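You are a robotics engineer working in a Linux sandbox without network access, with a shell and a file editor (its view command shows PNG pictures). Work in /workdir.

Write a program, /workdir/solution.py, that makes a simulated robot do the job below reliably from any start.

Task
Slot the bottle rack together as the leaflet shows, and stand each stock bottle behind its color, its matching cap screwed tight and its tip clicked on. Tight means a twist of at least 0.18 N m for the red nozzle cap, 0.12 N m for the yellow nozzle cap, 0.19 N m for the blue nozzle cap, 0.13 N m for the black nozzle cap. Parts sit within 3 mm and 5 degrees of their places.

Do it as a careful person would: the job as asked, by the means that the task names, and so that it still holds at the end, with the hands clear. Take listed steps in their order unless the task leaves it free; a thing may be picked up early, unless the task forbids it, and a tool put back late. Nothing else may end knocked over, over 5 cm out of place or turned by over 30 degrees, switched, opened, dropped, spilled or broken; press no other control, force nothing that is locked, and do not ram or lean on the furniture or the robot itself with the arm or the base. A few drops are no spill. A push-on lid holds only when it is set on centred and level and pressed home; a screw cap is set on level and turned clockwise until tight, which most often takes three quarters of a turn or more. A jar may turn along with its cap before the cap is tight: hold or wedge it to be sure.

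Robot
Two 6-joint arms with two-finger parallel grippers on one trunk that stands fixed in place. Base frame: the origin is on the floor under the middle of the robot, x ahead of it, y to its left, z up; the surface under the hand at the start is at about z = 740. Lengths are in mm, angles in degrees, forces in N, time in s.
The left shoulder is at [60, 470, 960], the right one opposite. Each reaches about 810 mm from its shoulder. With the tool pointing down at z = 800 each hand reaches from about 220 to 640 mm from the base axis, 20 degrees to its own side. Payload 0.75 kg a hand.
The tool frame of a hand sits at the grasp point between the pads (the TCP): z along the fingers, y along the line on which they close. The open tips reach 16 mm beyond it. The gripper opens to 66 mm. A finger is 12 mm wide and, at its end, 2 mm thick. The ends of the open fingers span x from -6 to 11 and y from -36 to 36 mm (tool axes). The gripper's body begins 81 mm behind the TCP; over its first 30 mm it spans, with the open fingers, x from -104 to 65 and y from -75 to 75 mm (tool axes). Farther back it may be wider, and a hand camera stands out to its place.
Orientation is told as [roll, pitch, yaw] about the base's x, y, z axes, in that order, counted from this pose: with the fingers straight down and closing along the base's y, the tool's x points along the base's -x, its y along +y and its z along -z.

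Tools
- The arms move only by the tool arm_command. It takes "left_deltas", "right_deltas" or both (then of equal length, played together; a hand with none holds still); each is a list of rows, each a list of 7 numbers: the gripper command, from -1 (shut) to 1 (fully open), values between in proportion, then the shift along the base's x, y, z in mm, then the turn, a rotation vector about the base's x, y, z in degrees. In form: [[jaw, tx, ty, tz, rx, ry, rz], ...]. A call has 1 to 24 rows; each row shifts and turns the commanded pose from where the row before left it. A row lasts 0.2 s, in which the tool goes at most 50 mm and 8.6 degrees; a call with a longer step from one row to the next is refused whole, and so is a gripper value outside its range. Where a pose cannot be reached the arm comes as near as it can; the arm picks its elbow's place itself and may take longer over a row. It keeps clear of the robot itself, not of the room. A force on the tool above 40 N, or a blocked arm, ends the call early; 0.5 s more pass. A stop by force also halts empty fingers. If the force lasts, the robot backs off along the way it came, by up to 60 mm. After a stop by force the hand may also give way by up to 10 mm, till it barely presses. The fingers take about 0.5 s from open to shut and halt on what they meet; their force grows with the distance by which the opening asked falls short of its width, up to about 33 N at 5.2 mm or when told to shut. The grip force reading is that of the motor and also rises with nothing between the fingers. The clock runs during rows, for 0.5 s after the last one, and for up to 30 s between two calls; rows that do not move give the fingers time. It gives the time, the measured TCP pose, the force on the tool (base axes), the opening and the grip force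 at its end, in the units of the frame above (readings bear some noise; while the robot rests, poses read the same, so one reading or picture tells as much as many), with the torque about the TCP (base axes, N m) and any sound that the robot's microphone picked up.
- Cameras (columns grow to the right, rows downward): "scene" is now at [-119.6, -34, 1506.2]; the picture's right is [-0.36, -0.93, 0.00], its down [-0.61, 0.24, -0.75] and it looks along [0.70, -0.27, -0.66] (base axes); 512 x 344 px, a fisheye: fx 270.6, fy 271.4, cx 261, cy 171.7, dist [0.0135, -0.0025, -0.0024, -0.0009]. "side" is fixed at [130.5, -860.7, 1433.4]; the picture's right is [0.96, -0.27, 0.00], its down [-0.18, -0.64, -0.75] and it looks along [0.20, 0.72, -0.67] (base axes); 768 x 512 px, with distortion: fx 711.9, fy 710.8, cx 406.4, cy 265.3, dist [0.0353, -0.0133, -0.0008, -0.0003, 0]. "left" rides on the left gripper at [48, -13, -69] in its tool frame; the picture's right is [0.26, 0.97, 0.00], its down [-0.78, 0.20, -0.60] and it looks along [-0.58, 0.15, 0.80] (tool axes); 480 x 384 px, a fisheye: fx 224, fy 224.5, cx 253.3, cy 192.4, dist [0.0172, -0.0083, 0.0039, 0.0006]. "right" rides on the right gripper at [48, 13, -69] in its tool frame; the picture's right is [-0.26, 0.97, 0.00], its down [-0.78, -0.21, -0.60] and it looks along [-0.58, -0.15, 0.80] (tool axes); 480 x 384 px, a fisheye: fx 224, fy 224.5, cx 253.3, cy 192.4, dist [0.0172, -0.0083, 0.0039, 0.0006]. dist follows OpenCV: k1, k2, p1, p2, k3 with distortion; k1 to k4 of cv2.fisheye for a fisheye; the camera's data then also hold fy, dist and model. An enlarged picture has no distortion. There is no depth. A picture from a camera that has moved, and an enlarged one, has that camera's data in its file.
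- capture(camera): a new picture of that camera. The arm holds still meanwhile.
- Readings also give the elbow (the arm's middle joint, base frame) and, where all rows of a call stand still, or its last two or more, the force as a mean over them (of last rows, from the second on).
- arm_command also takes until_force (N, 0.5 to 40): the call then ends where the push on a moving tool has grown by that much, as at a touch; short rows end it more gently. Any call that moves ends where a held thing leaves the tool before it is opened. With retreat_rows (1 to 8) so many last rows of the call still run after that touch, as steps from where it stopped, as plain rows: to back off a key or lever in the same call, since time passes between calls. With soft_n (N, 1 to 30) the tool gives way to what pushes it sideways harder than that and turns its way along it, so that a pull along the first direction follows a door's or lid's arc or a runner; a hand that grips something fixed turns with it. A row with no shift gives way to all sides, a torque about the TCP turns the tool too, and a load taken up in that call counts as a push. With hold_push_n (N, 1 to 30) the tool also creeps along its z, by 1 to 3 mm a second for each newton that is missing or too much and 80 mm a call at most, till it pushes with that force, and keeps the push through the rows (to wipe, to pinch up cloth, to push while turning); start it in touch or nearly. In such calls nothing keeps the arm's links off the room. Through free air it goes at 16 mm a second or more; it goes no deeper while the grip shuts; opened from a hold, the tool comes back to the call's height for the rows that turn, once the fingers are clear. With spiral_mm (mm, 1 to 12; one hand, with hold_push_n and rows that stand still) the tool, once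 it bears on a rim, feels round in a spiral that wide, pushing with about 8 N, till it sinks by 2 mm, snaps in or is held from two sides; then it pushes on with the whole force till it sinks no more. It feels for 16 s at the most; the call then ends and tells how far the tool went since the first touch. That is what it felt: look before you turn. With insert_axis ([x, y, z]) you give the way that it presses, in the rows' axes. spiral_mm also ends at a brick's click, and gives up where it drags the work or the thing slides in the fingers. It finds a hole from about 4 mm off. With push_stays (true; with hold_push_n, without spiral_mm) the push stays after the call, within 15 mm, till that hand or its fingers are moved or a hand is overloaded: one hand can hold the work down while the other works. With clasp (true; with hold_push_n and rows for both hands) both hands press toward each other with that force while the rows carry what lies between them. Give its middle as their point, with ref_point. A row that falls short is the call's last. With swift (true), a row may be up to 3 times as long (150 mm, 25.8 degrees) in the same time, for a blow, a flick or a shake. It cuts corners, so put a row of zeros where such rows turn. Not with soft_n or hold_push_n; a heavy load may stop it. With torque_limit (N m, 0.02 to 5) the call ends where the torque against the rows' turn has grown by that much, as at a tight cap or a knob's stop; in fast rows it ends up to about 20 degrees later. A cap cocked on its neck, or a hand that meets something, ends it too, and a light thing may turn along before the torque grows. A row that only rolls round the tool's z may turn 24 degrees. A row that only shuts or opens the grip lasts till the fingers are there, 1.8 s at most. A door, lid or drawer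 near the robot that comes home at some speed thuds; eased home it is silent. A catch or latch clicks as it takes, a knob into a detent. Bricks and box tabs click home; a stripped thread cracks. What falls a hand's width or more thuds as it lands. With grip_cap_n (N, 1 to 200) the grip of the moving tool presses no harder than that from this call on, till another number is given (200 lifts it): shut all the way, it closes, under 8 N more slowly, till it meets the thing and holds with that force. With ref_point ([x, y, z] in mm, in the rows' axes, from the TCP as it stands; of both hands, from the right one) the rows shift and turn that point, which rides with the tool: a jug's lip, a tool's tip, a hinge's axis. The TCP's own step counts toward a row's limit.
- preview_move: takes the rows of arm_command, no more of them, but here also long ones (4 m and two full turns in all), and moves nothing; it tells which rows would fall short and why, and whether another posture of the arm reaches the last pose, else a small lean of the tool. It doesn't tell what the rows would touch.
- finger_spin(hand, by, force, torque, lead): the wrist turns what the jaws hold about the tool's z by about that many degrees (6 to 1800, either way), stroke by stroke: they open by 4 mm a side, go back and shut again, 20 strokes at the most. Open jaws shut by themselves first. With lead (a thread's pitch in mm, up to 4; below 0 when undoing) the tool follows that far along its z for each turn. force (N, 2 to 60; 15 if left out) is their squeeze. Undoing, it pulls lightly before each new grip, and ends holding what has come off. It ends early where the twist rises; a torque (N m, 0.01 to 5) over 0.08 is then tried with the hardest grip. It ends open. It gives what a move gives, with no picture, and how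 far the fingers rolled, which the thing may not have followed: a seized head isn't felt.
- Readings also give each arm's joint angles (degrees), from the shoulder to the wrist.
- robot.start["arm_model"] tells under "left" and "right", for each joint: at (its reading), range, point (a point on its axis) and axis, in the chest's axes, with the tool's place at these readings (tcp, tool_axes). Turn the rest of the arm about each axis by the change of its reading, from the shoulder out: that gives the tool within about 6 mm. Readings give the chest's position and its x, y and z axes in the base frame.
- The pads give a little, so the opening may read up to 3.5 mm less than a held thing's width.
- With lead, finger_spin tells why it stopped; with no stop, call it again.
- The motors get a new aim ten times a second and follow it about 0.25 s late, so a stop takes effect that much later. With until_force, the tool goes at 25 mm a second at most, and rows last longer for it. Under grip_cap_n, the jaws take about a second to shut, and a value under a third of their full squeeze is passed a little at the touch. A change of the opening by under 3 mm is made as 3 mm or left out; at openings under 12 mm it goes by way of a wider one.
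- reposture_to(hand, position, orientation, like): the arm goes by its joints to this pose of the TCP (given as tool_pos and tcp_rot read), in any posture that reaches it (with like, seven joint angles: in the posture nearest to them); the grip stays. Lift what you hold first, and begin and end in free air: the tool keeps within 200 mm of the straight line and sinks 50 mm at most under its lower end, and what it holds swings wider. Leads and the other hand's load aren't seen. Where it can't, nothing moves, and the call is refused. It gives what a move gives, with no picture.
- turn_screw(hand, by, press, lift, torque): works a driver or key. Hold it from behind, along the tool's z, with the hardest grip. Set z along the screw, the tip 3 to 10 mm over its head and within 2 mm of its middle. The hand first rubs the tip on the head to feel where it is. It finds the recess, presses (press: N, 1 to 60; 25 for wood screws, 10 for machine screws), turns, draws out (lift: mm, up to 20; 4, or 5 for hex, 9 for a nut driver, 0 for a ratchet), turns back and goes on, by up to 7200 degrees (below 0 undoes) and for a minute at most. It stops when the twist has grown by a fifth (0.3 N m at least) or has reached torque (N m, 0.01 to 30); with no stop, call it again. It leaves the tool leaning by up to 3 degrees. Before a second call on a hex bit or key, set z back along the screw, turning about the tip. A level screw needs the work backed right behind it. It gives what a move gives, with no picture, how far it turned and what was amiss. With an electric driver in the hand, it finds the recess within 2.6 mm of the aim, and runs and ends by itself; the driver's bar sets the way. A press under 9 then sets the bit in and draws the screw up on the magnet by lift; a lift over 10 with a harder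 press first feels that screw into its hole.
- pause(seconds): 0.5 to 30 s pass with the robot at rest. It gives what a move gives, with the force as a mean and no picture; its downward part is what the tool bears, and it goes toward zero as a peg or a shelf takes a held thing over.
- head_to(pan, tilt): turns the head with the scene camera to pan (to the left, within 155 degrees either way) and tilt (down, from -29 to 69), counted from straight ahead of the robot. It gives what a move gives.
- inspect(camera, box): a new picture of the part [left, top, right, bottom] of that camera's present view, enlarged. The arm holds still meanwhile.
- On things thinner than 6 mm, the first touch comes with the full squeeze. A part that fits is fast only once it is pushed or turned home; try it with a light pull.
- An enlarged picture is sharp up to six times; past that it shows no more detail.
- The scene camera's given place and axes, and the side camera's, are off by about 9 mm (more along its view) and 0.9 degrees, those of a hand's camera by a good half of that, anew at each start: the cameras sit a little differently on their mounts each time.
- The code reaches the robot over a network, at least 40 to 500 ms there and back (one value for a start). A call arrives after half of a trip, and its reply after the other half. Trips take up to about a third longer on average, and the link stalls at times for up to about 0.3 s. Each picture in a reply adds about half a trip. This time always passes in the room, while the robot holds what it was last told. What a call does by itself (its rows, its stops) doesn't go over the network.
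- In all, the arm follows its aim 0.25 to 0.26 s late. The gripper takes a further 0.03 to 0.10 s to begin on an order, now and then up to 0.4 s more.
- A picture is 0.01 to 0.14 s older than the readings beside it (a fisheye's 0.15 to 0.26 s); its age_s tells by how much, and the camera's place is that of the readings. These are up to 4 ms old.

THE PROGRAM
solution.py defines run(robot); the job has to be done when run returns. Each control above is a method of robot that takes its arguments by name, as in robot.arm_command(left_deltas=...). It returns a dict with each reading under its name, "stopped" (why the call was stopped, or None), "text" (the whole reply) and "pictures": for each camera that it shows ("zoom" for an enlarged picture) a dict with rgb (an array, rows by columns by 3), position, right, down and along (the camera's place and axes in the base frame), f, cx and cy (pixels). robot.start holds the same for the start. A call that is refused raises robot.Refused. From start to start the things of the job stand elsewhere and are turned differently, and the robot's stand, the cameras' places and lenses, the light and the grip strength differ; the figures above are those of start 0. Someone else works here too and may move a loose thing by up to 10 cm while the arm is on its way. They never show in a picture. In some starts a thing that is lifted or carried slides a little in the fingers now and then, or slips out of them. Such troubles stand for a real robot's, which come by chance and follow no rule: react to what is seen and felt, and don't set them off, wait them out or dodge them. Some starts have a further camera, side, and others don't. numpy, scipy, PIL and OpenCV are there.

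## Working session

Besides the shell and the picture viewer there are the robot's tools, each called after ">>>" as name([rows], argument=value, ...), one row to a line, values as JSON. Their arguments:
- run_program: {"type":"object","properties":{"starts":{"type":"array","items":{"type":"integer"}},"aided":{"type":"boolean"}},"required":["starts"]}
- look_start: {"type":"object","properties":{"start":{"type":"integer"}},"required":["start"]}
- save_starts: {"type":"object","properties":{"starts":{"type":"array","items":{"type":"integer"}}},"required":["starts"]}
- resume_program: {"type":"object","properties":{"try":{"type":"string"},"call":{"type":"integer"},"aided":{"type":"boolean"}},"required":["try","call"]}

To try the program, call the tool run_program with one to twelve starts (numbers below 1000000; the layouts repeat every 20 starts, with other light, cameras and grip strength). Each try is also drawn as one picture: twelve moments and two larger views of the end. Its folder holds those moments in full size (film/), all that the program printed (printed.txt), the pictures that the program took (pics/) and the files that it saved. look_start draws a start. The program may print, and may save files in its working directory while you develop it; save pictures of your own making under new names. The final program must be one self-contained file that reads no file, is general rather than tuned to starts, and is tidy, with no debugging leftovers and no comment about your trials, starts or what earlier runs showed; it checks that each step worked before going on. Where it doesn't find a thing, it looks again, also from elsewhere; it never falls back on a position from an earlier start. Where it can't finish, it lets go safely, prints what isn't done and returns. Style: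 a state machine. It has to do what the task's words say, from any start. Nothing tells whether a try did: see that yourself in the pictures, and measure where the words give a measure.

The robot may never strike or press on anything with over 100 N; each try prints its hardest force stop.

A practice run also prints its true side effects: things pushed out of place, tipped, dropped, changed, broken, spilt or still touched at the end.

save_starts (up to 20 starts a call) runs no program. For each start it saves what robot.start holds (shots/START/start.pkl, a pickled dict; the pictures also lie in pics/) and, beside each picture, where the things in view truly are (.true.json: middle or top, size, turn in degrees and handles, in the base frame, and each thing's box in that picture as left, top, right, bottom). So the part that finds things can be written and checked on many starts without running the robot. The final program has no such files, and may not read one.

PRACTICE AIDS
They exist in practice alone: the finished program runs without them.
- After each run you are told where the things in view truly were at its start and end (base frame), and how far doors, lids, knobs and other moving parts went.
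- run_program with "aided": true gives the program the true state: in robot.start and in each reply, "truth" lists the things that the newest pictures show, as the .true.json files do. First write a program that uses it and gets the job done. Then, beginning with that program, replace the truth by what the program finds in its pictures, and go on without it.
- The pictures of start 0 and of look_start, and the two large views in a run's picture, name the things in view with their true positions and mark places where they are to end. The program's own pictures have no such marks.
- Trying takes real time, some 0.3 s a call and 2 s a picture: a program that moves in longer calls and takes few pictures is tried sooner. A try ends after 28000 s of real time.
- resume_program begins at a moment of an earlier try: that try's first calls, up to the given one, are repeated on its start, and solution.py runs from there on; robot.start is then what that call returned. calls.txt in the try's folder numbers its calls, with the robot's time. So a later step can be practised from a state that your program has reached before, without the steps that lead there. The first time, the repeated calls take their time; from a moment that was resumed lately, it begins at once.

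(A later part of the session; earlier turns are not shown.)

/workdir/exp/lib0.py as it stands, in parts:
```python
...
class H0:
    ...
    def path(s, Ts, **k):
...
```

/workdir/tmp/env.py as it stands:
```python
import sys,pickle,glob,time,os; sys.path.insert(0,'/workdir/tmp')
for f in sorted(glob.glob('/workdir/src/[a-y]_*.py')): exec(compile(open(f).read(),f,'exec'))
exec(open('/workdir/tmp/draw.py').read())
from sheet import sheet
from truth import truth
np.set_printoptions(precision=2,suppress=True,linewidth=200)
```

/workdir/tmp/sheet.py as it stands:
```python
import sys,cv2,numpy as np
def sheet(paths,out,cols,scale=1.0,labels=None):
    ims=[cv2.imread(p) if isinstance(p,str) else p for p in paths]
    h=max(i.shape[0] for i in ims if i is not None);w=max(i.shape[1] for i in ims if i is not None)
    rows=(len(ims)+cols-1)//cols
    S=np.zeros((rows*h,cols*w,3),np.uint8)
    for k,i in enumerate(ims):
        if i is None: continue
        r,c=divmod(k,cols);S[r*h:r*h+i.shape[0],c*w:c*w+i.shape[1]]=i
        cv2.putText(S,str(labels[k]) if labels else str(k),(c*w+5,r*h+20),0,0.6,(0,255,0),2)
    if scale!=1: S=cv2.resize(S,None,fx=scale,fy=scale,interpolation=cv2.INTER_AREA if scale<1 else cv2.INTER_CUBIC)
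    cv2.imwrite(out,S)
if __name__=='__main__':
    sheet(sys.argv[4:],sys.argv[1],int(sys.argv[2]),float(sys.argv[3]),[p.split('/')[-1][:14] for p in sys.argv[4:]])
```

```bash
cd /workdir && cat src/f_scene.py && sed -n 1,110p src/e_world.py
```

```text
HEAD_SPAN = (170, -560), (780, 760)
PLATFORM_FRONT, PLATFORM_TOP, SHOULDERS, SHOULDER_RADIUS = 172.0, 848.0, vec(60, 470), 70.0
GRIP_SPREAD, SLID_SPREAD = vec(1.0, 0.3, 1.0, 0.5, 1.5, 0.5), vec(4, 0.4, 5, 1, 10, 1)
SEAT_SPREAD = {"divider": vec(0.5, 0.5, 3, 1.2, 1.2, 0.5), "rail": vec(0.5, 0.5, 3, 1, 1, 0.3), "bottle": vec(1.5, 1.5, 0.7, 0.7, 0.7, 0.1),
               "cap": vec(0.7, 0.7, 3, 3, 3, 0.1), "tip": vec(0.5, 0.5, 3, 3, 3, 0.1)}
FAST_SPREAD = vec(0.4, 0.4, 0.6, 0.7, 0.7, 0.1)
# Below what agreement a thing may have slid in the fingers; the rail is seen too edgewise to tell.
SLIDE_SUSPECTED = {"rail": 0.0, "tip": 1.1}
Fit = collections.namedtuple("Fit", "camera bodies free slid")


def convincing(body):
    return body.seen >= 12 and body.agreement > 0.5


def refuted(body):
    return body.seen >= 25 and body.agreement < 0.3


def sagged(grip, shape):
    """The grip after the thing has slid down a little and swung its weight toward the fingers' line."""
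    return nudged(grip, vec(0, 0, 5, 0, -np.clip(apply(grip, shape.middle)[0] - PAD[0], -7, 7), 0), PAD)


class Scene:
    """The parts of the job and the table that they stand on."""

    def __init__(self):
        self.base, self.rail = Thing("base", None, BASE), Thing("rail", None, RAIL)
        self.dividers = [Thing("divider", None, DIVIDER) for _ in STATIONS]
        self.bottles, self.caps, self.tips = ({colour: Thing(kind, colour, shapes[colour]) for colour in COLORS}
                                              for kind, shapes in (("bottle", BOTTLE), ("cap", CAP), ("tip", TIP)))
        self.things = [self.base, *self.dividers, self.rail, *self.bottles.values(), *self.caps.values(), *self.tips.values()]
        self.table = None

    @property
    def known(self):
        return [thing for thing in self.things if thing.known]

    def bodies(self, apart=()):
        """A body for each thing that can move by itself or is listed, with what it carries."""
        units = [thing for thing in self.known if thing.host is None or thing.kind == "bottle" or thing in apart]
        return {thing: Body(thing.parts(units), thing.T) for thing in units}

    def clearance(self, balls, without=()):
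        """The least gap from the balls to the table, and that to everything else."""
        centres, radii = balls[:, :3], balls[:, 3]
        platform = box_gap((centres[:, ::2] - (PLATFORM_FRONT, PLATFORM_TOP))[None])
        shoulder = np.hypot(centres[:, 0] - SHOULDERS[0], np.abs(centres[:, 1]) - SHOULDERS[1]) - SHOULDER_RADIUS
        gap = (np.minimum.reduce([self.table.before_leaflet(centres), platform, shoulder]) - radii).min()
        for thing in self.known:
            if thing not in without:
                near = np.linalg.norm(centres - thing.middle, axis=1) - radii < thing.shape.radius + min(gap, 40)
                if near.any():
                    gap = min(gap, (thing.shape.gap(apply(inv(thing.T), centres[near])) - radii[near]).min())
        return (centres[:, 2] - radii - self.table.floor(centres)).min(), gap

    def spot(self, view, camera, things, centres, reach, least, others=(), rests=slice(None)):
        """Looks in one view for things of one shape around the centres; those found come to rest there."""
        first = things[0]
        spots = spots_around(np.mean(centres, 0), np.ptp(centres, axis=0)[:2] / 2 + reach, first)
        if np.isscalar(reach):
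            spots = spots[np.linalg.norm(spots[:, None] - np.array(centres)[:, :2], axis=2).min(1) < reach]
        spots = np.c_[spots, np.full(len(spots), TABLE_TOP if first.kind == "base" else MAT_TOP)]
        if self.table is not None and first.kind != "base":
            spots[:, 2] = self.table.floor(spots)
            spots = spots[self.table.before_leaflet(spots) > 0]
        for decoy in first.decoys:
            spots = spots[np.linalg.norm(spots[:, :2] - decoy[:2], axis=1) > 20]
        found = find(view, camera, first, spots, [*self.bodies().values(), *others], first.rests()[rests], len(things))
        note("spot", first.name, [(round(v, 2), T[:3, 3].round().tolist(), round(T[2, 2])) for v, T in found])  # dev
        for thing, (verdict, T) in zip(things, found):
            if verdict > least - 0.15 * bool(thing.riders):
                turned = thing.riders and thing.resting[:3, 0] @ T[:3, 0] < 0
                thing.rest(T @ pose(R=rot_z(180)) if turned else T)
        return all(thing.known for thing in things)

    def look(self, arm, *targets, shift=2.5):
        """Measures the targets, what carries them and the thing in the hand, all as the hand sees them.
        Returns the fitted body of each."""
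        view = arm.picture()
        expected, tool = arm.camera(view), arm.tool()
        chain = list(dict.fromkeys(thing for target in targets for thing in target.lineage))
        for thing in self.known:
            thing.calm()
        doubt = self.joint_doubt(chain, shift)

        def attempt(starts, wander=False, slide=False, sag=False):
            units = self.bodies(chain)
            free, joint = [units.pop(thing) for thing in chain], doubt
            for body, T in zip(free, starts):
                body.T, body.spread = T, np.ones(6)
            groups = [(range(len(chain)), covariance(footing_spread(8, 4)))] if wander else []
            if arm.held:
                grip = sagged(arm.first_grip, arm.held.shape) if sag else arm.first_grip
                free.append(Body(arm.held.parts(), tool @ grip, np.ones(6), rides=True))
                lever = tool[:3, :3] @ (grip[:3, 3] - PAD)
                joint = block_diag(doubt, covariance(SLID_SPREAD if slide else GRIP_SPREAD * (1 + sag), tool[:3, :3], lever))
                groups += [([len(chain)], joint[-6:, -6:])] if slide else []
            bodies = free + [body for thing, body in units.items() if in_sight(view, expected, thing.T, thing.shape, 450)] + [arm.fingers()]
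            for group, spread in groups:
                pivot = bodies[group[0]].T[:3, 3]
                step, _ = search(view, expected, patches(view, expected, bodies, group), pivot, spread)
                for k in group:
                    bodies[k].T = nudged(bodies[k].T, step, pivot)
            camera, _ = refine([view], expected, bodies, joint, (10, 6, 4, 2.5))
            return Fit(camera, bodies, free, slide or sag)

        starts = [[thing.T for thing in chain]] + [[T] for thing in chain if len(chain) == 1 for T in thing.lookalikes()]
        best = max(map(attempt, starts), key=lambda fit: len(starts) > 1 and matched(fit.free) + 60 * snugness(view, fit.camera, fit.bodies, 0))
        fits = [best]  # dev
        if any(body.agreement < 0.7 for body in best.free[:len(chain)]):
            wider = [attempt(start, wander=True) for start in starts]
            fits += wider  # dev
            best = max([best] + wider, key=lambda fit: matched(fit.free) + 8 * (fit is best))
        if arm.held and best.free[-1].agreement < SLIDE_SUSPECTED.get(arm.held.kind, 0.9):
            start = [expected @ inv(best.camera) @ body.T for body in best.free[:len(chain)]]
            slid = max(attempt(start, slide=True), attempt(start, sag=True), key=lambda fit: matched(fit.free[-1:]))
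            fits += [slid]  # dev
            gain, agreement = matched(slid.free[-1:]) - matched(best.free[-1:]), slid.free[-1].agreement
            if agreement > best.free[-1].agreement + 0.06 and gain > (0 if agreement > 0.8 else 5):
                best = slid
        seen(self, arm, view, best, expected, chain, fits)  # dev
        found = dict(zip(chain + [arm.held], best.free))
        for thing in chain:
            if any(convincing(found[other]) for other in chain if thing in other.lineage):
                thing.put(expected @ inv(best.camera) @ found[thing].T)
        if arm.held and convincing(found[arm.held]):
            arm.grip = arm.eye() @ inv(best.camera) @ found[arm.held].T
            arm.first_grip = arm.grip if best.slid else arm.first_grip
        compare(self, arm, chain)  # dev
        return found

    @staticmethod
    def joint_doubt(chain, shift):
        """The covariance of the camera and of things that move along with what carries them."""
        spreads = [covariance(footing_spread(shift, shift / 2) if thing.host is None else
                              FAST_SPREAD if thing.fast and thing.kind != "bottle" else SEAT_SPREAD[thing.kind]) for thing in chain]
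        links = np.eye(6 * len(chain))
        for (i, thing), (j, host) in itertools.product(enumerate(chain), repeat=2):
            if host in thing.lineage[:-1]:
                links[6 * i:6 * i + 6, 6 * j:6 * j + 6] = np.eye(6)
                links[6 * i:6 * i + 3, 6 * j + 3:6 * j + 6] = np.radians(np.cross(np.eye(3), thing.T[:3, 3] - host.T[:3, 3])).T
        return block_diag(2 * CAMERA_SLACK, links @ block_diag(*spreads) @ links.T) if chain else 2 * CAMERA_SLACK

    def confirm(self, arm, target, shift=2.5):
        """Measures the target, or at least what carries it; raises Lost where the picture tells otherwise."""
        found = self.look(arm, target, shift=shift)
        for thing in target.lineage:
            above = [found[other] for other in target.lineage if thing in other.lineage]
            if not any(map(convincing, above)) and (thing.host is None or refuted(found[thing])):
                raise Lost(thing)


# ---------------------------------------------------------------- what stands where

TABLE_TOP, MAT_TOP = 740.0, 748.0
TABLE_MIDDLE = vec(380, 0, TABLE_TOP)
PLANAR = [0, 1, 5]
CAMERA_SLACK = np.diag(vec(0.5, 0.5, 0.5, 0.15, 0.15, 0.15) ** 2)


def levelled(T, before):
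    """The pose T with the height and tilt that the thing had before."""
    change = T[:3, :3] @ before[:3, :3].T
    return pose((T[0, 3], T[1, 3], before[2, 3]), rot_z(heading(change[:, 0])) @ before[:3, :3])


def covariance(spread, R=np.eye(3), lever=np.zeros(3)):
    """The covariance, in the base axes, of a pose that shifts along and turns about the axes R,
    which meet `lever` away from it."""
    axes = block_diag(R, R)
    axes[:3, 3:] = np.radians(np.cross(R.T, lever)).T
    return axes @ np.diag(np.square(spread)) @ axes.T


class Thing:
    """A part of the job. It rests by itself at `own`, or sits on a host at `seat`. `shunned` is
    a line along which the fingers failed to close on it."""

    def __init__(self, kind, colour, shape):
        self.kind, self.colour, self.shape = kind, colour, shape
        self.name = f"{colour} {kind}" if colour else kind
        self.round = isinstance(shape, Turned)
        self.own = self.resting = self.host = self.seat = self.last_seen = self.shunned = None
        self.riders, self.decoys, self.fast = [], [], False

    @property
    def T(self):
        return self.own if self.host is None else self.host.T @ self.seat

    @property
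    def middle(self):
        return apply(self.T, self.shape.middle)

    @property
    def stands(self):
        return self.T[2, 2] > 0.9

    @property
    def known(self):
        return self.host.known if self.host else self.own is not None

    @property
    def lineage(self):
        """What carries it, from the table up, and itself."""
        return (self.host.lineage if self.host else []) + [self]

    def put(self, T):
        if self.host is None:
            self.own = T
        else:
            self.seat = inv(self.host.T) @ T

    def rest(self, T):
        self.forget()
        self.own = self.resting = T

    def mount(self, host, seat):
        self.forget()
        self.host, self.seat = host, seat
        host.riders.append(self)

    def fasten(self, seat):
        """Takes it to sit on that seat for good; a bottle keeps its play in the cell."""
        self.fast, self.resting = True, seat
        self.calm()

    def calm(self):
        """Drops what a picture cannot have told: a thing that rests is level, and one that is fast is on its seat."""
        if self.host is None:
            self.own = levelled(self.own, self.resting)
        elif self.fast:
            self.seat = levelled(self.seat, self.resting) if self.kind == "bottle" else self.resting

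    def forget(self):
        if self.known:
            self.last_seen = self.middle
        if self.host is not None:
            self.host.riders.remove(self)
        self.own, self.host, self.shunned, self.fast = None, None, None, False

    def lookalikes(self):
        """Poses that are easily taken for the present one."""
        if self.host is None and (self.kind == "divider" or self.round and not self.stands):
            return [nudged(self.T, vec(0, 0, 0, 0, 0, 180), self.middle)]
        return []

    def parts(self, without=()):
        """Its shape and those of all that it carries."""
        return [(self.shape, np.eye(4))] + [(shape, rider.seat @ place) for rider in self.riders if rider not in without
                                            for shape, place in rider.parts(without)]

    def rests(self):
        """The ways in which it can rest on a level top, with its middle over the origin; standing first."""
        ways = [np.eye(3)] + ([rot_y(90)] if self.round else [] if self.kind == "base" else [rot_x(90), rot_x(-90)])
        return [pose(np.r_[-(R @ self.shape.middle)[:2], -round((self.shape.points @ R[2]).min() - 0.2) if k else 0], R)
                for k, R in enumerate(ways)]


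class Table:
    """A map of the bare table top and of the leaflet behind the work, made from a view from the head."""
```

```bash
cd /workdir && sed -n 680,712p runs/041_start236/log.txt | cut -c1-220; echo; sed -n 572,600p runs/041_start239/log.txt | cut -c1-220; echo; sed -n 558,585p runs/041_start223/log.txt | cut -c1-220
```

```text
[984 1794]   look base 0.89/179 [-0.3 -0.2  0.5  0.2 -0.1  0. ] | blue bottle 0.82/28 [ 0.   0.   0.8 -0.1 -0.1  0. ] | blue cap 0.86/72 [-0.3  0.3  0.9 -0.2 -0.1  0. ] | blue tip 1.00/34 [-0.4  0.4  0.8 -0.6  1.1  0. ] 
[984 1794] check blue tip [0.1 0.1 0.8] 0.7
[984 1794] STATE CHOOSE  
[984 1794] STATE EXAMINE click the black tip on 
[986 1799] spot black tip [(0.83, [304.0, -69.0, 754.0], 0)]
[987 1799]   look black tip 1.00/29 [ 0.1  0.2  0.3  0.  -0.   0.1] [17]
[987 1799] STATE TAKE click the black tip on 
[987 1799] plan black tip 0 right 18.5 12.5 [ 41.  38. 107.  66.  42.  56.] [ 82.  47.  65. -54.  51.  89.] 50
[989 1806]   look black tip 1.00/28 [-0.8 -0.1  0.3  0.   0.   0. ] [17]
[991 1809]   look black tip 0.94/36 [-0.1 -0.2  0.5  0.   0.   0.1] [20]
[999 1820]    REPLY arm_command {'heard': 'thud, thud'}
[999 1820]    TEXT ['heard: thud, thud']
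[999 1820]   shut black tip 4.4 32.0
[999 1820] STATE RECOVER click the black tip on the fingers did not close on the black tip
[1000 1821]    REPLY arm_command {'heard': 'thud'}
[1000 1821]    TEXT ['heard: thud']
[1002 1824] STATE CHOOSE  
[1002 1824] STATE TAKE click the black tip on 
[1002 1824] plan black tip 6 right 11.1 18.7 [57. 39. 91.  1. 50. 35.] [55. 56. 58.  1. 65. 12.] 90
[1004 1832]   look black tip 0.11/27 [ 0.9 -0.4  0.  -0.  -0.   0.1] [-8, -8, 0]
[1004 1832] STATE RECOVER click the black tip on the black tip is not where it was
[1007 1838] STATE CHOOSE  
[1007 1838] STATE FIND click the black tip on 
[1009 1840] spot black tip [(0.48, [205.0, -56.0, 754.0], 0)]
[1009 1840] STATE EXAMINE click the black tip on 
[1013 1857] spot black tip [(0.29, [205.0, -85.0, 748.0], 1)]
[1018 1875] spot black tip [(0.36, [198.0, -87.0, 754.0], 0)]
[1018 1875] STATE RECOVER click the black tip on the black tip is not where it was
[1021 1881] STATE CHOOSE  
[1021 1881] STATE FIND click the black tip on 
[1023 1884] spot black tip [(0.42, [168.0, 55.0, 754.0], 0)]
[1025 1891] spot black tip [(0.4, [164.0, 78.0, 754.0], 0)]
[1027 1899] spot black tip [(0.45, [200.0, -155.0, 748.0], 1)]

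[943 1373] check red tip [ 0.1 -0.4 -0.2] 1.4
[943 1373] STATE CHOOSE  
[943 1373] STATE EXAMINE click the yellow tip on 
[945 1380] spot yellow tip [(0.9, [291.0, -245.0, 754.0], 0)]
[946 1380]   look yellow tip 1.00/26 [ 0.1  0.1 -0.  -0.  -0.   0.1] [16]
[946 1380] STATE TAKE click the yellow tip on 
[946 1380] plan yellow tip 0 right 15.0 12.5 [ 58.  39. 101. -20.  70. -21.] [ 51.  51.  59.  59.  43. -84.] 55
[948 1383]   look yellow tip 1.00/24 [-0.2 -0.3 -0.  -0.   0.   0.3] [14]
[950 1385]   look yellow tip 1.00/31 [-0.3  0.2  0.2 -0.   0.   0.1] [19]
[955 1390]   shut yellow tip 0.0 25.5
[955 1390] STATE RECOVER click the yellow tip on the fingers did not close on the yellow tip
[958 1394] STATE CHOOSE  
[958 1394] STATE TAKE click the yellow tip on 
[958 1394] plan yellow tip 8 right 13.0 18.7 [ 46.  22. 125.  -2.  32.  45.] [56. 56. 58. -1. 65. 10.] 90
[960 1403]   look yellow tip 0.00/26 [-4.1  1.5 -0.1  0.   0.   0. ] [-10, -10, -10]
[960 1403] STATE RECOVER click the yellow tip on the yellow tip is not where it was
[963 1407] STATE CHOOSE  
[963 1407] STATE FIND click the yellow tip on 
[965 1409] spot yellow tip [(0.64, [441.0, -279.0, 754.0], 0)]
[965 1409] STATE EXAMINE click the yellow tip on 
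[967 1412] spot yellow tip [(0.9, [445.0, -297.0, 754.0], 0)]
[968 1412]   look yellow tip 1.00/27 [ 0.1  0.1  0.1  0.  -0.  -0.1] [16]
[968 1412] STATE TAKE click the yellow tip on 
[968 1412] plan yellow tip 0 right 15.1 12.5 [ 43.  47.  87. -37.  72. -41.] [ 51.  52.  55.  49.  46. -74.] 50
[970 1416]   look yellow tip 0.93/27 [-0.1 -0.3  0.1 -0.  -0.  -0. ] [14]
[972 1418]   look yellow tip 0.92/36 [-0.4 -0.2  0.3 -0.   0.  -0.1] [19]
[976 1423]   shut yellow tip 11.8 33.0
[978 1426] STATE FIT click the yellow tip on 
[980 1431]   look base 0.43/35 [ 0.2  0.1  0.4 -0.  -0.2 -0.5] | yellow bottle 0.78/29 [ 0.5 -0.7  0.7 -0.  -0.3 -0.5] | yellow cap 0.86/97 [-0.  -0.6  1.  -0.1 -0.2 -0.5] | HELD 1.00/13 [ 0.3  0.1  0.2 -0.   0.   0. ] [

[859 1154] check black cap [-0.2 -0.   0.6] 0.5
[859 1154] STATE CHOOSE  
[859 1154] STATE EXAMINE click the red tip on 
[864 1168] spot red tip [(0.89, [247.0, -414.0, 754.0], 0)]
[865 1168]   look red tip 0.96/27 [ 0.4  0.2  0.4  0.  -0.  -0. ] [15]
[865 1168] STATE TAKE click the red tip on 
[865 1168] plan red tip 10 right 14.8 18.7 [ 17.  18. 138.   1.  45.   1.] [40. 60. 52. 11. 85. 35.] 90
[867 1178]   look red tip 1.00/24 [-0.6 -0.2  0.2 -0.  -0.  -0.1] [14]
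[869 1179]   look red tip 0.97/32 [-0.  -0.1  0.4  0.  -0.   0. ] [18]
[872 1187]   shut red tip 23.3 21.9
[872 1187] STATE RECOVER click the red tip on the fingers did not close on the red tip
[875 1191] STATE CHOOSE  
[875 1191] STATE TAKE click the red tip on 
[875 1191] plan red tip 10 right 28.9 12.5 [ 19.  14. 142.   1.  39. -87.] [45. 52. 65. -1. 64. -1.] 90
[877 1201]   look red tip 0.97/31 [ 0.6 -2.3  0.3  0.1  0.  -0.8] [18]
[879 1202]   look red tip 0.85/40 [ 0.3 -0.1  0.5  0.2  0.  -0.3] [18]
[883 1207]   shut red tip 11.8 21.9
[885 1210] STATE PUT_ASIDE click the red tip on 
[886 1210]   look  | HELD 0.97/34 [-0.5  1.4  0.9 -0.6 -5.4  0. ] SLID [14, 19]
[894 1221]   look red tip 0.93/27 [-1.1 -2.3  0.1  0.  -0.  -0.2] [14]
[894 1221] STATE CHOOSE  
[894 1221] STATE TAKE click the red tip on 
[894 1221] plan red tip 0 right 21.9 12.5 [45. 52. 66. -1. 63. -1.] [  37.   57.   73.  104.   74. -134.] 90
[896 1223]   look red tip 1.00/32 [ 0.9  0.3  0.2  0.1 -0.1 -0. ] [19]
[898 1224]   look red tip 0.98/41 [-0.8 -0.2  0.3  0.1 -0.1  0. ] [24]
[902 1228]   shut red tip 11.8 22.3
[904 1232] STATE FIT click the red tip on 
[907 1239]   look base 0.00/0 [ 0.2 -2.  -0.1 -0.1  0.  -0.7] | red bottle 0.48/6 [ 0.8 -3.5 -0.2 -0.6  0.1 -0.7] | red cap 0.79/119 [ 0.6 -2.4  1.6 -1.6 -0.1 -0.7] | HELD 0.91/35 [-0.7 -0.3  2.1  0.1 -6.   0.5] SLID [60
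```

```bash
cd /workdir && cat > tmp/crop.py <<'EOF'
import sys,cv2,numpy as np
sys.path.insert(0,'/workdir/tmp')
from sheet import sheet
# usage: crop.py out cols x0 y0 x1 y1 scale files...
out,cols=sys.argv[1],int(sys.argv[2]); x0,y0,x1,y1=map(int,sys.argv[3:7]); s=float(sys.argv[7])
ims=[cv2.resize(cv2.imread(p)[y0:y1,x0:x1],None,fx=s,fy=s,interpolation=cv2.INTER_CUBIC) for p in sys.argv[8:]]
sheet(ims,out,cols,1.0,[p.split('/')[-2][-3:]+'/'+p.split('/')[-1][:8] for p in sys.argv[8:]])
EOF
python3 tmp/crop.py tmp/s.jpg 3 240 100 840 560 1.0 runs/041_start236/o0987.jpg runs/041_start236/o0989.jpg runs/041_start236/o0991.jpg runs/041_start239/o0946.jpg runs/041_start239/o0948.jpg runs/041_start239/o0950.jpg runs/041_start223/o0865.jpg runs/041_start223/o0867.jpg runs/041_start223/o0869.jpg; cat src/g_plan.py | sed -n 1,175p
```

```text
# ---------------------------------------------------------------- planning

PAD = vec(FINGER_MIDDLE, 0, 8)
# How far above its place a thing is first brought.
ENTRY = {"base": 12.0, "divider": 75.0, "rail": 75.0, "bottle": 68.0, "cap": 30.0, "tip": 32.0}
# Where round things are held: height, how far from the fingers' ends, width there, and a cost.
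WAISTS = {"bottle": [(74, 11, 46.8, 0), (100, 5.5, 26.0, 5)], "cap": [(7.5, 5, 32.4, 0)], "tip": [(12, 6, 12.5, 0)]}
AROUND, APART, CRUISE = 18.0, 12.0, 900.0
# A bottle is lifted by its cap and held from the side; the hand on the cap sweeps drums (radius, from what height).
LIFT, SIDE_GRIP, STAND_OFF = 45.0, 52.0, 75.0
ALOFT = [vec(x, y, 892) for x in (310, 350) for y in (20, 70, 120)]
TURNING_HAND = np.array([(34, 0), (55, 40), (69, 80), (80, 89), (116, 98)], float)
LOOSE_CAP, TIGHT_CAP, TIP_SEAT = BOTTLE_HEIGHT - 7.0, BOTTLE_HEIGHT - 12.0, 18.5
Grip = collections.namedtuple("Grip", "cost T width")
Side = collections.namedtuple("Side", "cost place tool posture")
Plan = collections.namedtuple("Plan", "cost arm grip width spin goal")


def hand_balls(T, opening):
    """The hand's balls at the tool pose T, the more generous the farther from the fingers' ends."""
    beads = hand_beads(round(opening))
    return np.c_[apply(T, beads[:, :3]), beads[:, 3] + 0.05 * (FINGER_END - beads[:, 2])]


def load_balls(T, shape):
    points = apply(T, shape.points[::max(1, len(shape.points) // 150)])
    return np.c_[points, np.zeros(len(points))]


def pinch(point, R, depth):
    """The pose, in the tool's frame, of a thing whose `point` lies between the pads, `depth` from their ends."""
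    return inv(pose(point, R) @ pose((-FINGER_MIDDLE, 0, depth - FINGER_END)))


def grips(thing, stays_lying):
    """The ways to hold a thing; there are more if it is only to be laid elsewhere."""
    if thing.round:
        leans = (0, 15, 25, 32, 40) if thing.stands else (55, 70, 90, 110, 125) if stays_lying else (0, 10, 20, 35, 45, 50, 55, 60, 70, 90)
        endwise = [Grip(10 + 0.12 * abs(lean), pinch(thing.shape.middle, tool_rotation(0, 90) @ rot_z(side) @ rot_y(lean), 5), TIP_HEIGHT)
                   for side in (90, -90) for lean in (0, -20, 20, -35, 35) if thing.kind == "tip" and stays_lying]
        return endwise + [Grip(cost + 0.12 * abs(lean) + 2 * (lean < 0), pinch((0, 0, height), tool_rotation(0, lean), depth), width)
                          for height, depth, width, cost in WAISTS[thing.kind] for lean in sorted({*leans, *(-lean for lean in leans)})]
    places = {"base": [(x, HALF_SPAN, RACK_TOP - 8, 0.06 * abs(x)) for x in (-85.5, -28.5, 28.5, 85.5)],
              "divider": [(11, 0, DIVIDER_HEIGHT - 5, 0)],
              "rail": [(x, 0, RAIL_HEIGHT - 8, 0) for x in (-26, 26)]}[thing.kind]
    return [Grip(cost + 0.4 * abs(lean), pinch(point, tool_rotation(yaw, lean), 12), 6.0)
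            for *point, cost in places for yaw in (0, 180) for lean in (0, -12, 12, -24, 24)]


def spins(thing, T):
    """The turns about its own axis after which a thing at T can be taken with level jaws."""
    if not thing.round:
        return [np.eye(4)]
    if T[2, 2] > 0.99:
        return [pose(R=rot_z(angle)) for angle in range(0, 360, 15)]
    return [pose(R=rot_z(heading(T[2, :2]) + angle)) for angle in (0, 180)]


def askew(thing):
    """Small turns that the closing jaws can make good on a thing that lies."""
    return [nudged(np.eye(4), np.r_[0, 0, 0, way * step], thing.shape.middle) for step in np.diag((25, 12, 15)) for way in (1, -1)]


def laid_out(x, y, yaw, local):
    """For arrays of places and headings, where the local points come to lie on the table."""
    flat = (x + 1j * y)[..., None] + np.exp(1j * np.radians(yaw))[..., None] * (np.array(local) @ (1, 1j))
    return np.stack([flat.real, flat.imag, np.full(flat.shape, TABLE_TOP)], -1)


class Planner:
    """Chooses grasps, places and paths that the arms can manage without touching anything."""

    def __init__(self, scene, left, right):
        self.scene, self.left, self.right, self.arms = scene, left, right, (left, right)

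    def awkwardness(self, arm, T, rise, opening, without=(), slack=0.0):
        """A cost for coming down by `rise` to the tool pose T; `slack` eats into the safety margins."""
        q = arm.solve(T)
        cost = arm.strain(q, slack)
        if cost < math.inf:
            cost = max(cost, arm.strain(arm.solve(shifted(T, UP * rise), q), slack) / 2)
        if cost < math.inf:
            floor, gap = self.scene.clearance(hand_balls(T, opening), without)
            cost = cost + 1.5 * max(0, 6 - gap) if min(floor, gap) > 0.3 - slack / 2 else math.inf
        return cost

    def off_the_floor(self, T, grip, opening):
        """The grip on a thing at T, moved up until the fingers' ends are clear of what it rests on."""
        tool = T @ inv(grip)
        ends = apply(tool, [(x, side * opening / 2, FINGER_END) for x in (-1, 9) for side in (1, -1)])
        return inv(shifted(tool, UP * max(0, self.scene.table.floor(T[:3, 3]) + 2 - ends[:, 2].min()))) @ T

    def grasp(self, thing, goals, by=()):
        """The cheapest way for an arm to take the thing and bring it to one of the goals, or None.
        `by` are poses that the thing has to pass through."""
        best, stays_lying = None, not thing.stands and goals[0][2, 2] < 0.5
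        turns = [(0, np.eye(4))] + [(15, T) for T in askew(thing) if stays_lying]
        ways = [(grip.cost + cost, grip.T, grip.width, T) for grip in grips(thing, stays_lying) for cost, T in turns]
        for (cost, nominal, width, slant), arm in itertools.product(sorted(ways, key=lambda way: way[0]), self.arms):
            if best is not None and cost > best.cost:
                break
            takes = []
            for spin in spins(thing, thing.T) @ slant:
                grip = self.off_the_floor(thing.T @ spin, nominal, width + AROUND)
                tool = thing.T @ spin @ inv(grip)
                shunned = thing.shunned is not None and abs(tool[:3, 1] @ thing.shunned) > 0.8
                takes.append((math.inf if shunned else self.awkwardness(arm, tool, 45, width + AROUND), grip, spin))
            taking, grip, spin = min(takes, key=lambda item: item[0])
            if taking < math.inf and arm.route([T @ inv(grip) for T in by], near=arm.solve(thing.T @ spin @ inv(grip))) is not None:
                placing, goal = self.placing(arm, thing, grip, width, goals)
                if cost + taking + placing < (best.cost if best else math.inf):
                    best = Plan(cost + taking + placing, arm, grip, width, spin, goal)
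        return best

    def placing(self, arm, thing, grip, width, goals, slack=0.0):
        """The cost and pose of the handiest goal for a thing held with that grip."""
        choices = [goal @ spin for goal in goals for spin in spins(thing, goal)]
        return min(((self.awkwardness(arm, T @ inv(grip), ENTRY[thing.kind], width + APART, [thing], slack), T) for T in choices),
                   key=lambda item: item[0], default=(math.inf, None))

    def free_places(self, thing, rest):
        """Poses in which the thing could rest that way on bare table near the middle, with room for a hand around it."""
        table = self.scene.table
        yaws = [0] if thing.round and rest[2, 2] > 0.9 else np.arange(0, 360, 45)
        x, y, yaw = np.meshgrid(np.arange(270.0, 620, 15), np.arange(-420.0, 540, 15), yaws)
        footprint = laid_out(x, y, yaw, load_balls(rest, thing.shape)[::6, :2])
        fits = (table.room(footprint).min(-1) > 6) & (table.before_leaflet(footprint).min(-1) > 70)
        rack = [other for other in self.scene.known if other.lineage[0] is self.scene.base]
        places = []
        for k in sorted(np.flatnonzero(fits), key=lambda k: math.dist((x.flat[k], y.flat[k]), TABLE_MIDDLE[:2])):
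            T = pose((x.flat[k], y.flat[k], TABLE_TOP), rot_z(yaw.flat[k])) @ rest
            if all(np.linalg.norm(deviation(T, U)) > 44 for U in places):
                balls = load_balls(T, thing.shape)[::3]
                beside_rack = min(other.shape.gap(apply(inv(other.T), balls[:, :3])).min() for other in rack) if rack else 100
                if beside_rack > 70 and self.scene.clearance(balls, [thing])[1] > 35:
                    places.append(T)
            if len(places) == 10:
                break
        return places

    def stopovers(self, thing, rest, goal):
        """The free places from which the thing, resting that way, can be taken to the goal: the best, and all."""
        own, shunned, thing.shunned, found = thing.own, thing.shunned, None, []
        for thing.own in self.free_places(thing, rest):
            plan = self.grasp(thing, [goal])
            found += [(plan.cost, thing.own)] if plan else []
        thing.own, thing.shunned = own, shunned
        return [T for cost, T in found if cost < min(cost for cost, _ in found) + 8], [T for _, T in found]

    def side_grip(self, bottle, place, bearing):
        """The handiest way for the right hand to hold the bottle, lifted to that place, from the side and under
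        the left hand; or None. The tool's pose is told from the bottle's foot."""
        arm, options = self.right, []
        lifted = [thing for thing in self.scene.known if bottle in thing.lineage]
        for lean, aside in itertools.product((79, 83, 87), range(-16, 17, 4)):
            tool = pose(place) @ inv(pinch((0, 0, SIDE_GRIP), tool_rotation(bearing + aside, lean), 6))
            waiting = tool @ pose((0, 0, -STAND_OFF))
            balls = np.vstack([hand_balls(tool, 55), hand_balls(waiting, 55)])
            beside, above = np.linalg.norm(balls[:, :2] - place[:2], axis=1), balls[:, 2] - place[2] - TIGHT_CAP
            apart = (box_gap(np.dstack([beside - TURNING_HAND[:, :1], TURNING_HAND[:, 1:] - above])) - balls[:, 3]).min()
            gap = min(apart, *self.scene.clearance(balls, lifted))
            for bend in (1, -1) if gap > -1 else ():
                like = bend * np.eye(6)[4]
                strain = max(arm.strain(arm.solve(U, like)) for U in (tool, waiting))
                cost = strain + 8 * (bend * arm.q[4] < 0) + 0.3 * abs(aside) + 2 * max(0, 12 - gap)
                if cost < math.inf:
                    options.append(Side(cost, place, shifted(tool, -place), arm.solve(waiting, like)))
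        return min(options, key=lambda side: side.cost, default=None)

    def side_grip_aloft(self, bottle):
        """The same in free air over the table's middle, for a cell that the right hand can't get behind."""
        sides = [self.side_grip(bottle, place, heading(place - self.right.chain.shoulder)) for place in ALOFT]
        return min(filter(None, sides), key=lambda side: side.cost, default=None)
```

View /workdir/tmp/s.jpg

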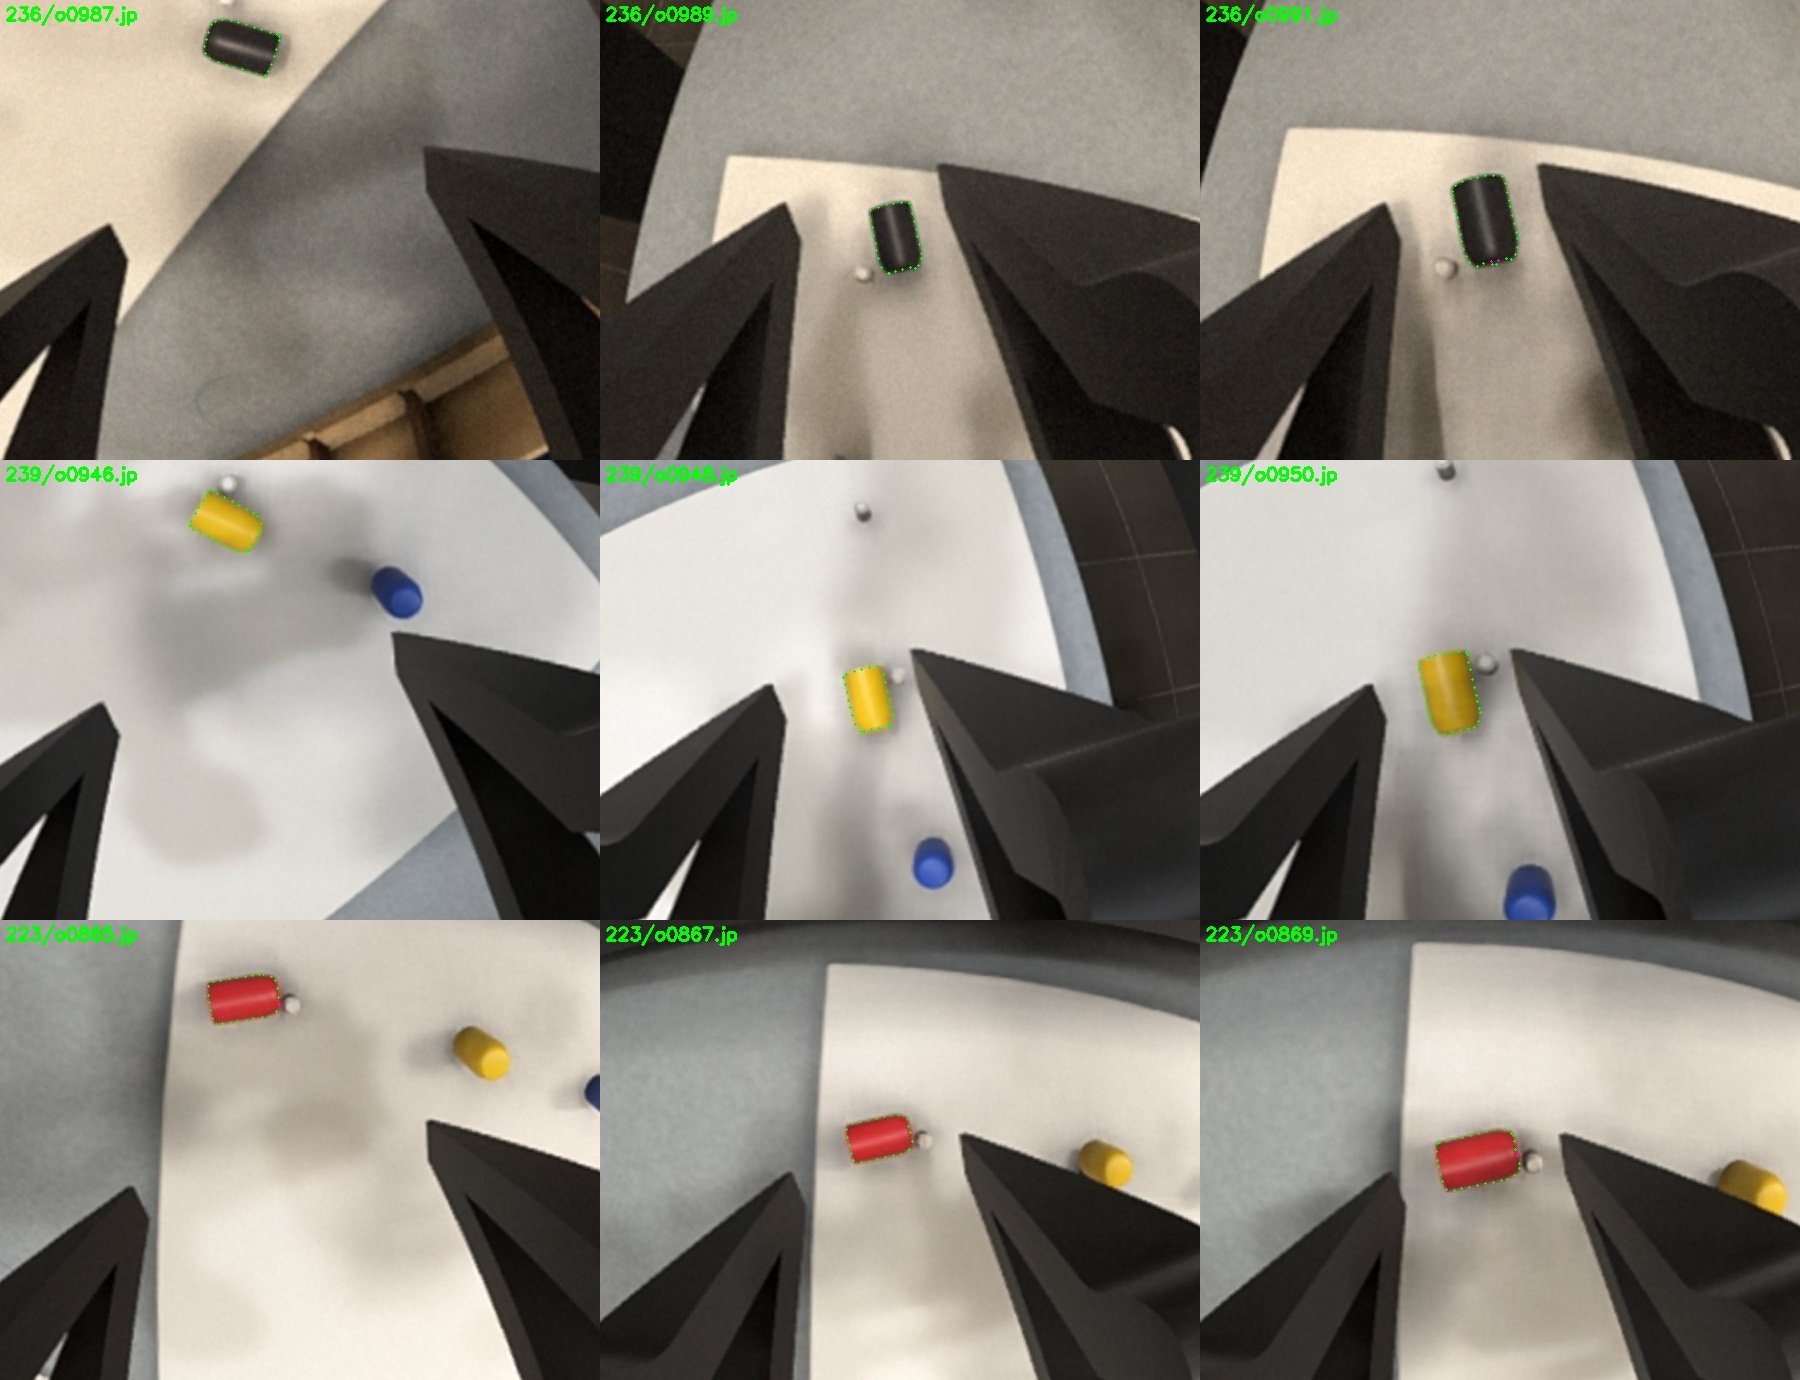

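```bash
cd /workdir && cat tmp/st.py; ls tmp/ends*; sed -n 1,60p tmp/ends.py; ls runs | wc -l; du -sh runs; df -h . | tail -1
```

```text
exec(open('/workdir/tmp/env.py').read())
exec(open('/workdir/exp/dev.py').read())
def note(*a): print(*a)
def seen(*a): pass
def load_state(path):
    name,d=pickle.load(open(path,'rb'))
    class P: start=d['start']; Refused=KeyError
    job=Job(P); restore(job,d); return job
def picture_of(run,n,cam):
    import json
    f=[g for g in glob.glob('/workdir/runs/%s/pics/*_%s.json'%(run,cam)) if int(os.path.basename(g).split('_')[0])==n][0]
    d=json.load(open(f)); d['rgb']=cv2.imread(f[:-4]+'png')[:,:,::-1]; return d
def run_pictures(run):
    """call number -> picture"""
    import json
    calls=[l.split() for l in open('/workdir/runs/%s/calls.txt'%run)]
    shots=[int(c[0]) for c in calls if c[3] in('capture','inspect')]
    files=sorted([g for g in glob.glob('/workdir/runs/%s/pics/*.json'%run) if not os.path.basename(g).startswith('000') and 'true' not in g],key=lambda g:int(os.path.basename(g).split('_')[0]))
    return dict(zip(shots[-len(files):],files))
def read_picture(f):
    import json
    d=json.load(open(f)); d['rgb']=cv2.imread(f[:-4]+'png')[:,:,::-1]; return d
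def place_arm(job,arm,view,opening=66):
    T=view.T@inv(arm.mount); q=arm.chain.solve(T)
    job.link.reading=dict(job.link.reading); r=job.link.reading
    r[arm.name+'_tool_pos']=T[:3,3]; r[arm.name+'_tcp_rot']=pose_angles(T); r[arm.name+'_joint angles']=np.insert(q,2,0); r[arm.name+'_opening']=opening
tmp/ends.pkl
tmp/ends.py
tmp/ends2.py
tmp/ends3.py
exec(open('/workdir/tmp/st.py').read())
import re
def cases():
    for log in sorted(glob.glob('/workdir/runs/03[0-4]_*/log.txt')+glob.glob('/workdir/runs/02[4-9]_*/log.txt')):
        run=log.split('/')[-2]; L=open(log).read().split('\n')
        for i,l in enumerate(L):
            m=re.match(r'\[(\d+) \d+\] plan (\w+ tip) \d+ (\w+) ',l)
            if m and os.path.exists(f'/workdir/runs/{run}/state_{int(m[1]):04d}.pkl'):
                looks=[int(x[1:].split()[0]) for x in L[i+1:i+4] if ' look '+m[2] in x][:2]
                yield run,int(m[1]),m[2],m[3],looks
data=[]
for run,sc,name,an,looks in cases():
    try: job=load_state(f'/workdir/runs/{run}/state_{sc:04d}.pkl'); pics=run_pictures(run)
    except Exception as e: continue
    th=[t for t in job.scene.things if t.name==name][0]
    if not th.known or th.stands: continue
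    arm=getattr(job.hands,an)
    for lc in looks:
        if lc not in pics: continue
        v=View(read_picture(pics[lc]),arm.cast)
        if abs(v.T[:3,3]-th.middle).max()>220: continue
        place_arm(job,arm,v,30.5)
        data.append((run,lc,name,pics[lc],arm.cast,arm.camera(v),arm.tool(),th.T))
pickle.dump(data,open('/workdir/tmp/ends.pkl','wb')); print(len(data))
124
4.9G	runs
/dev/vda        252G  6.7G   75G   9% /
```

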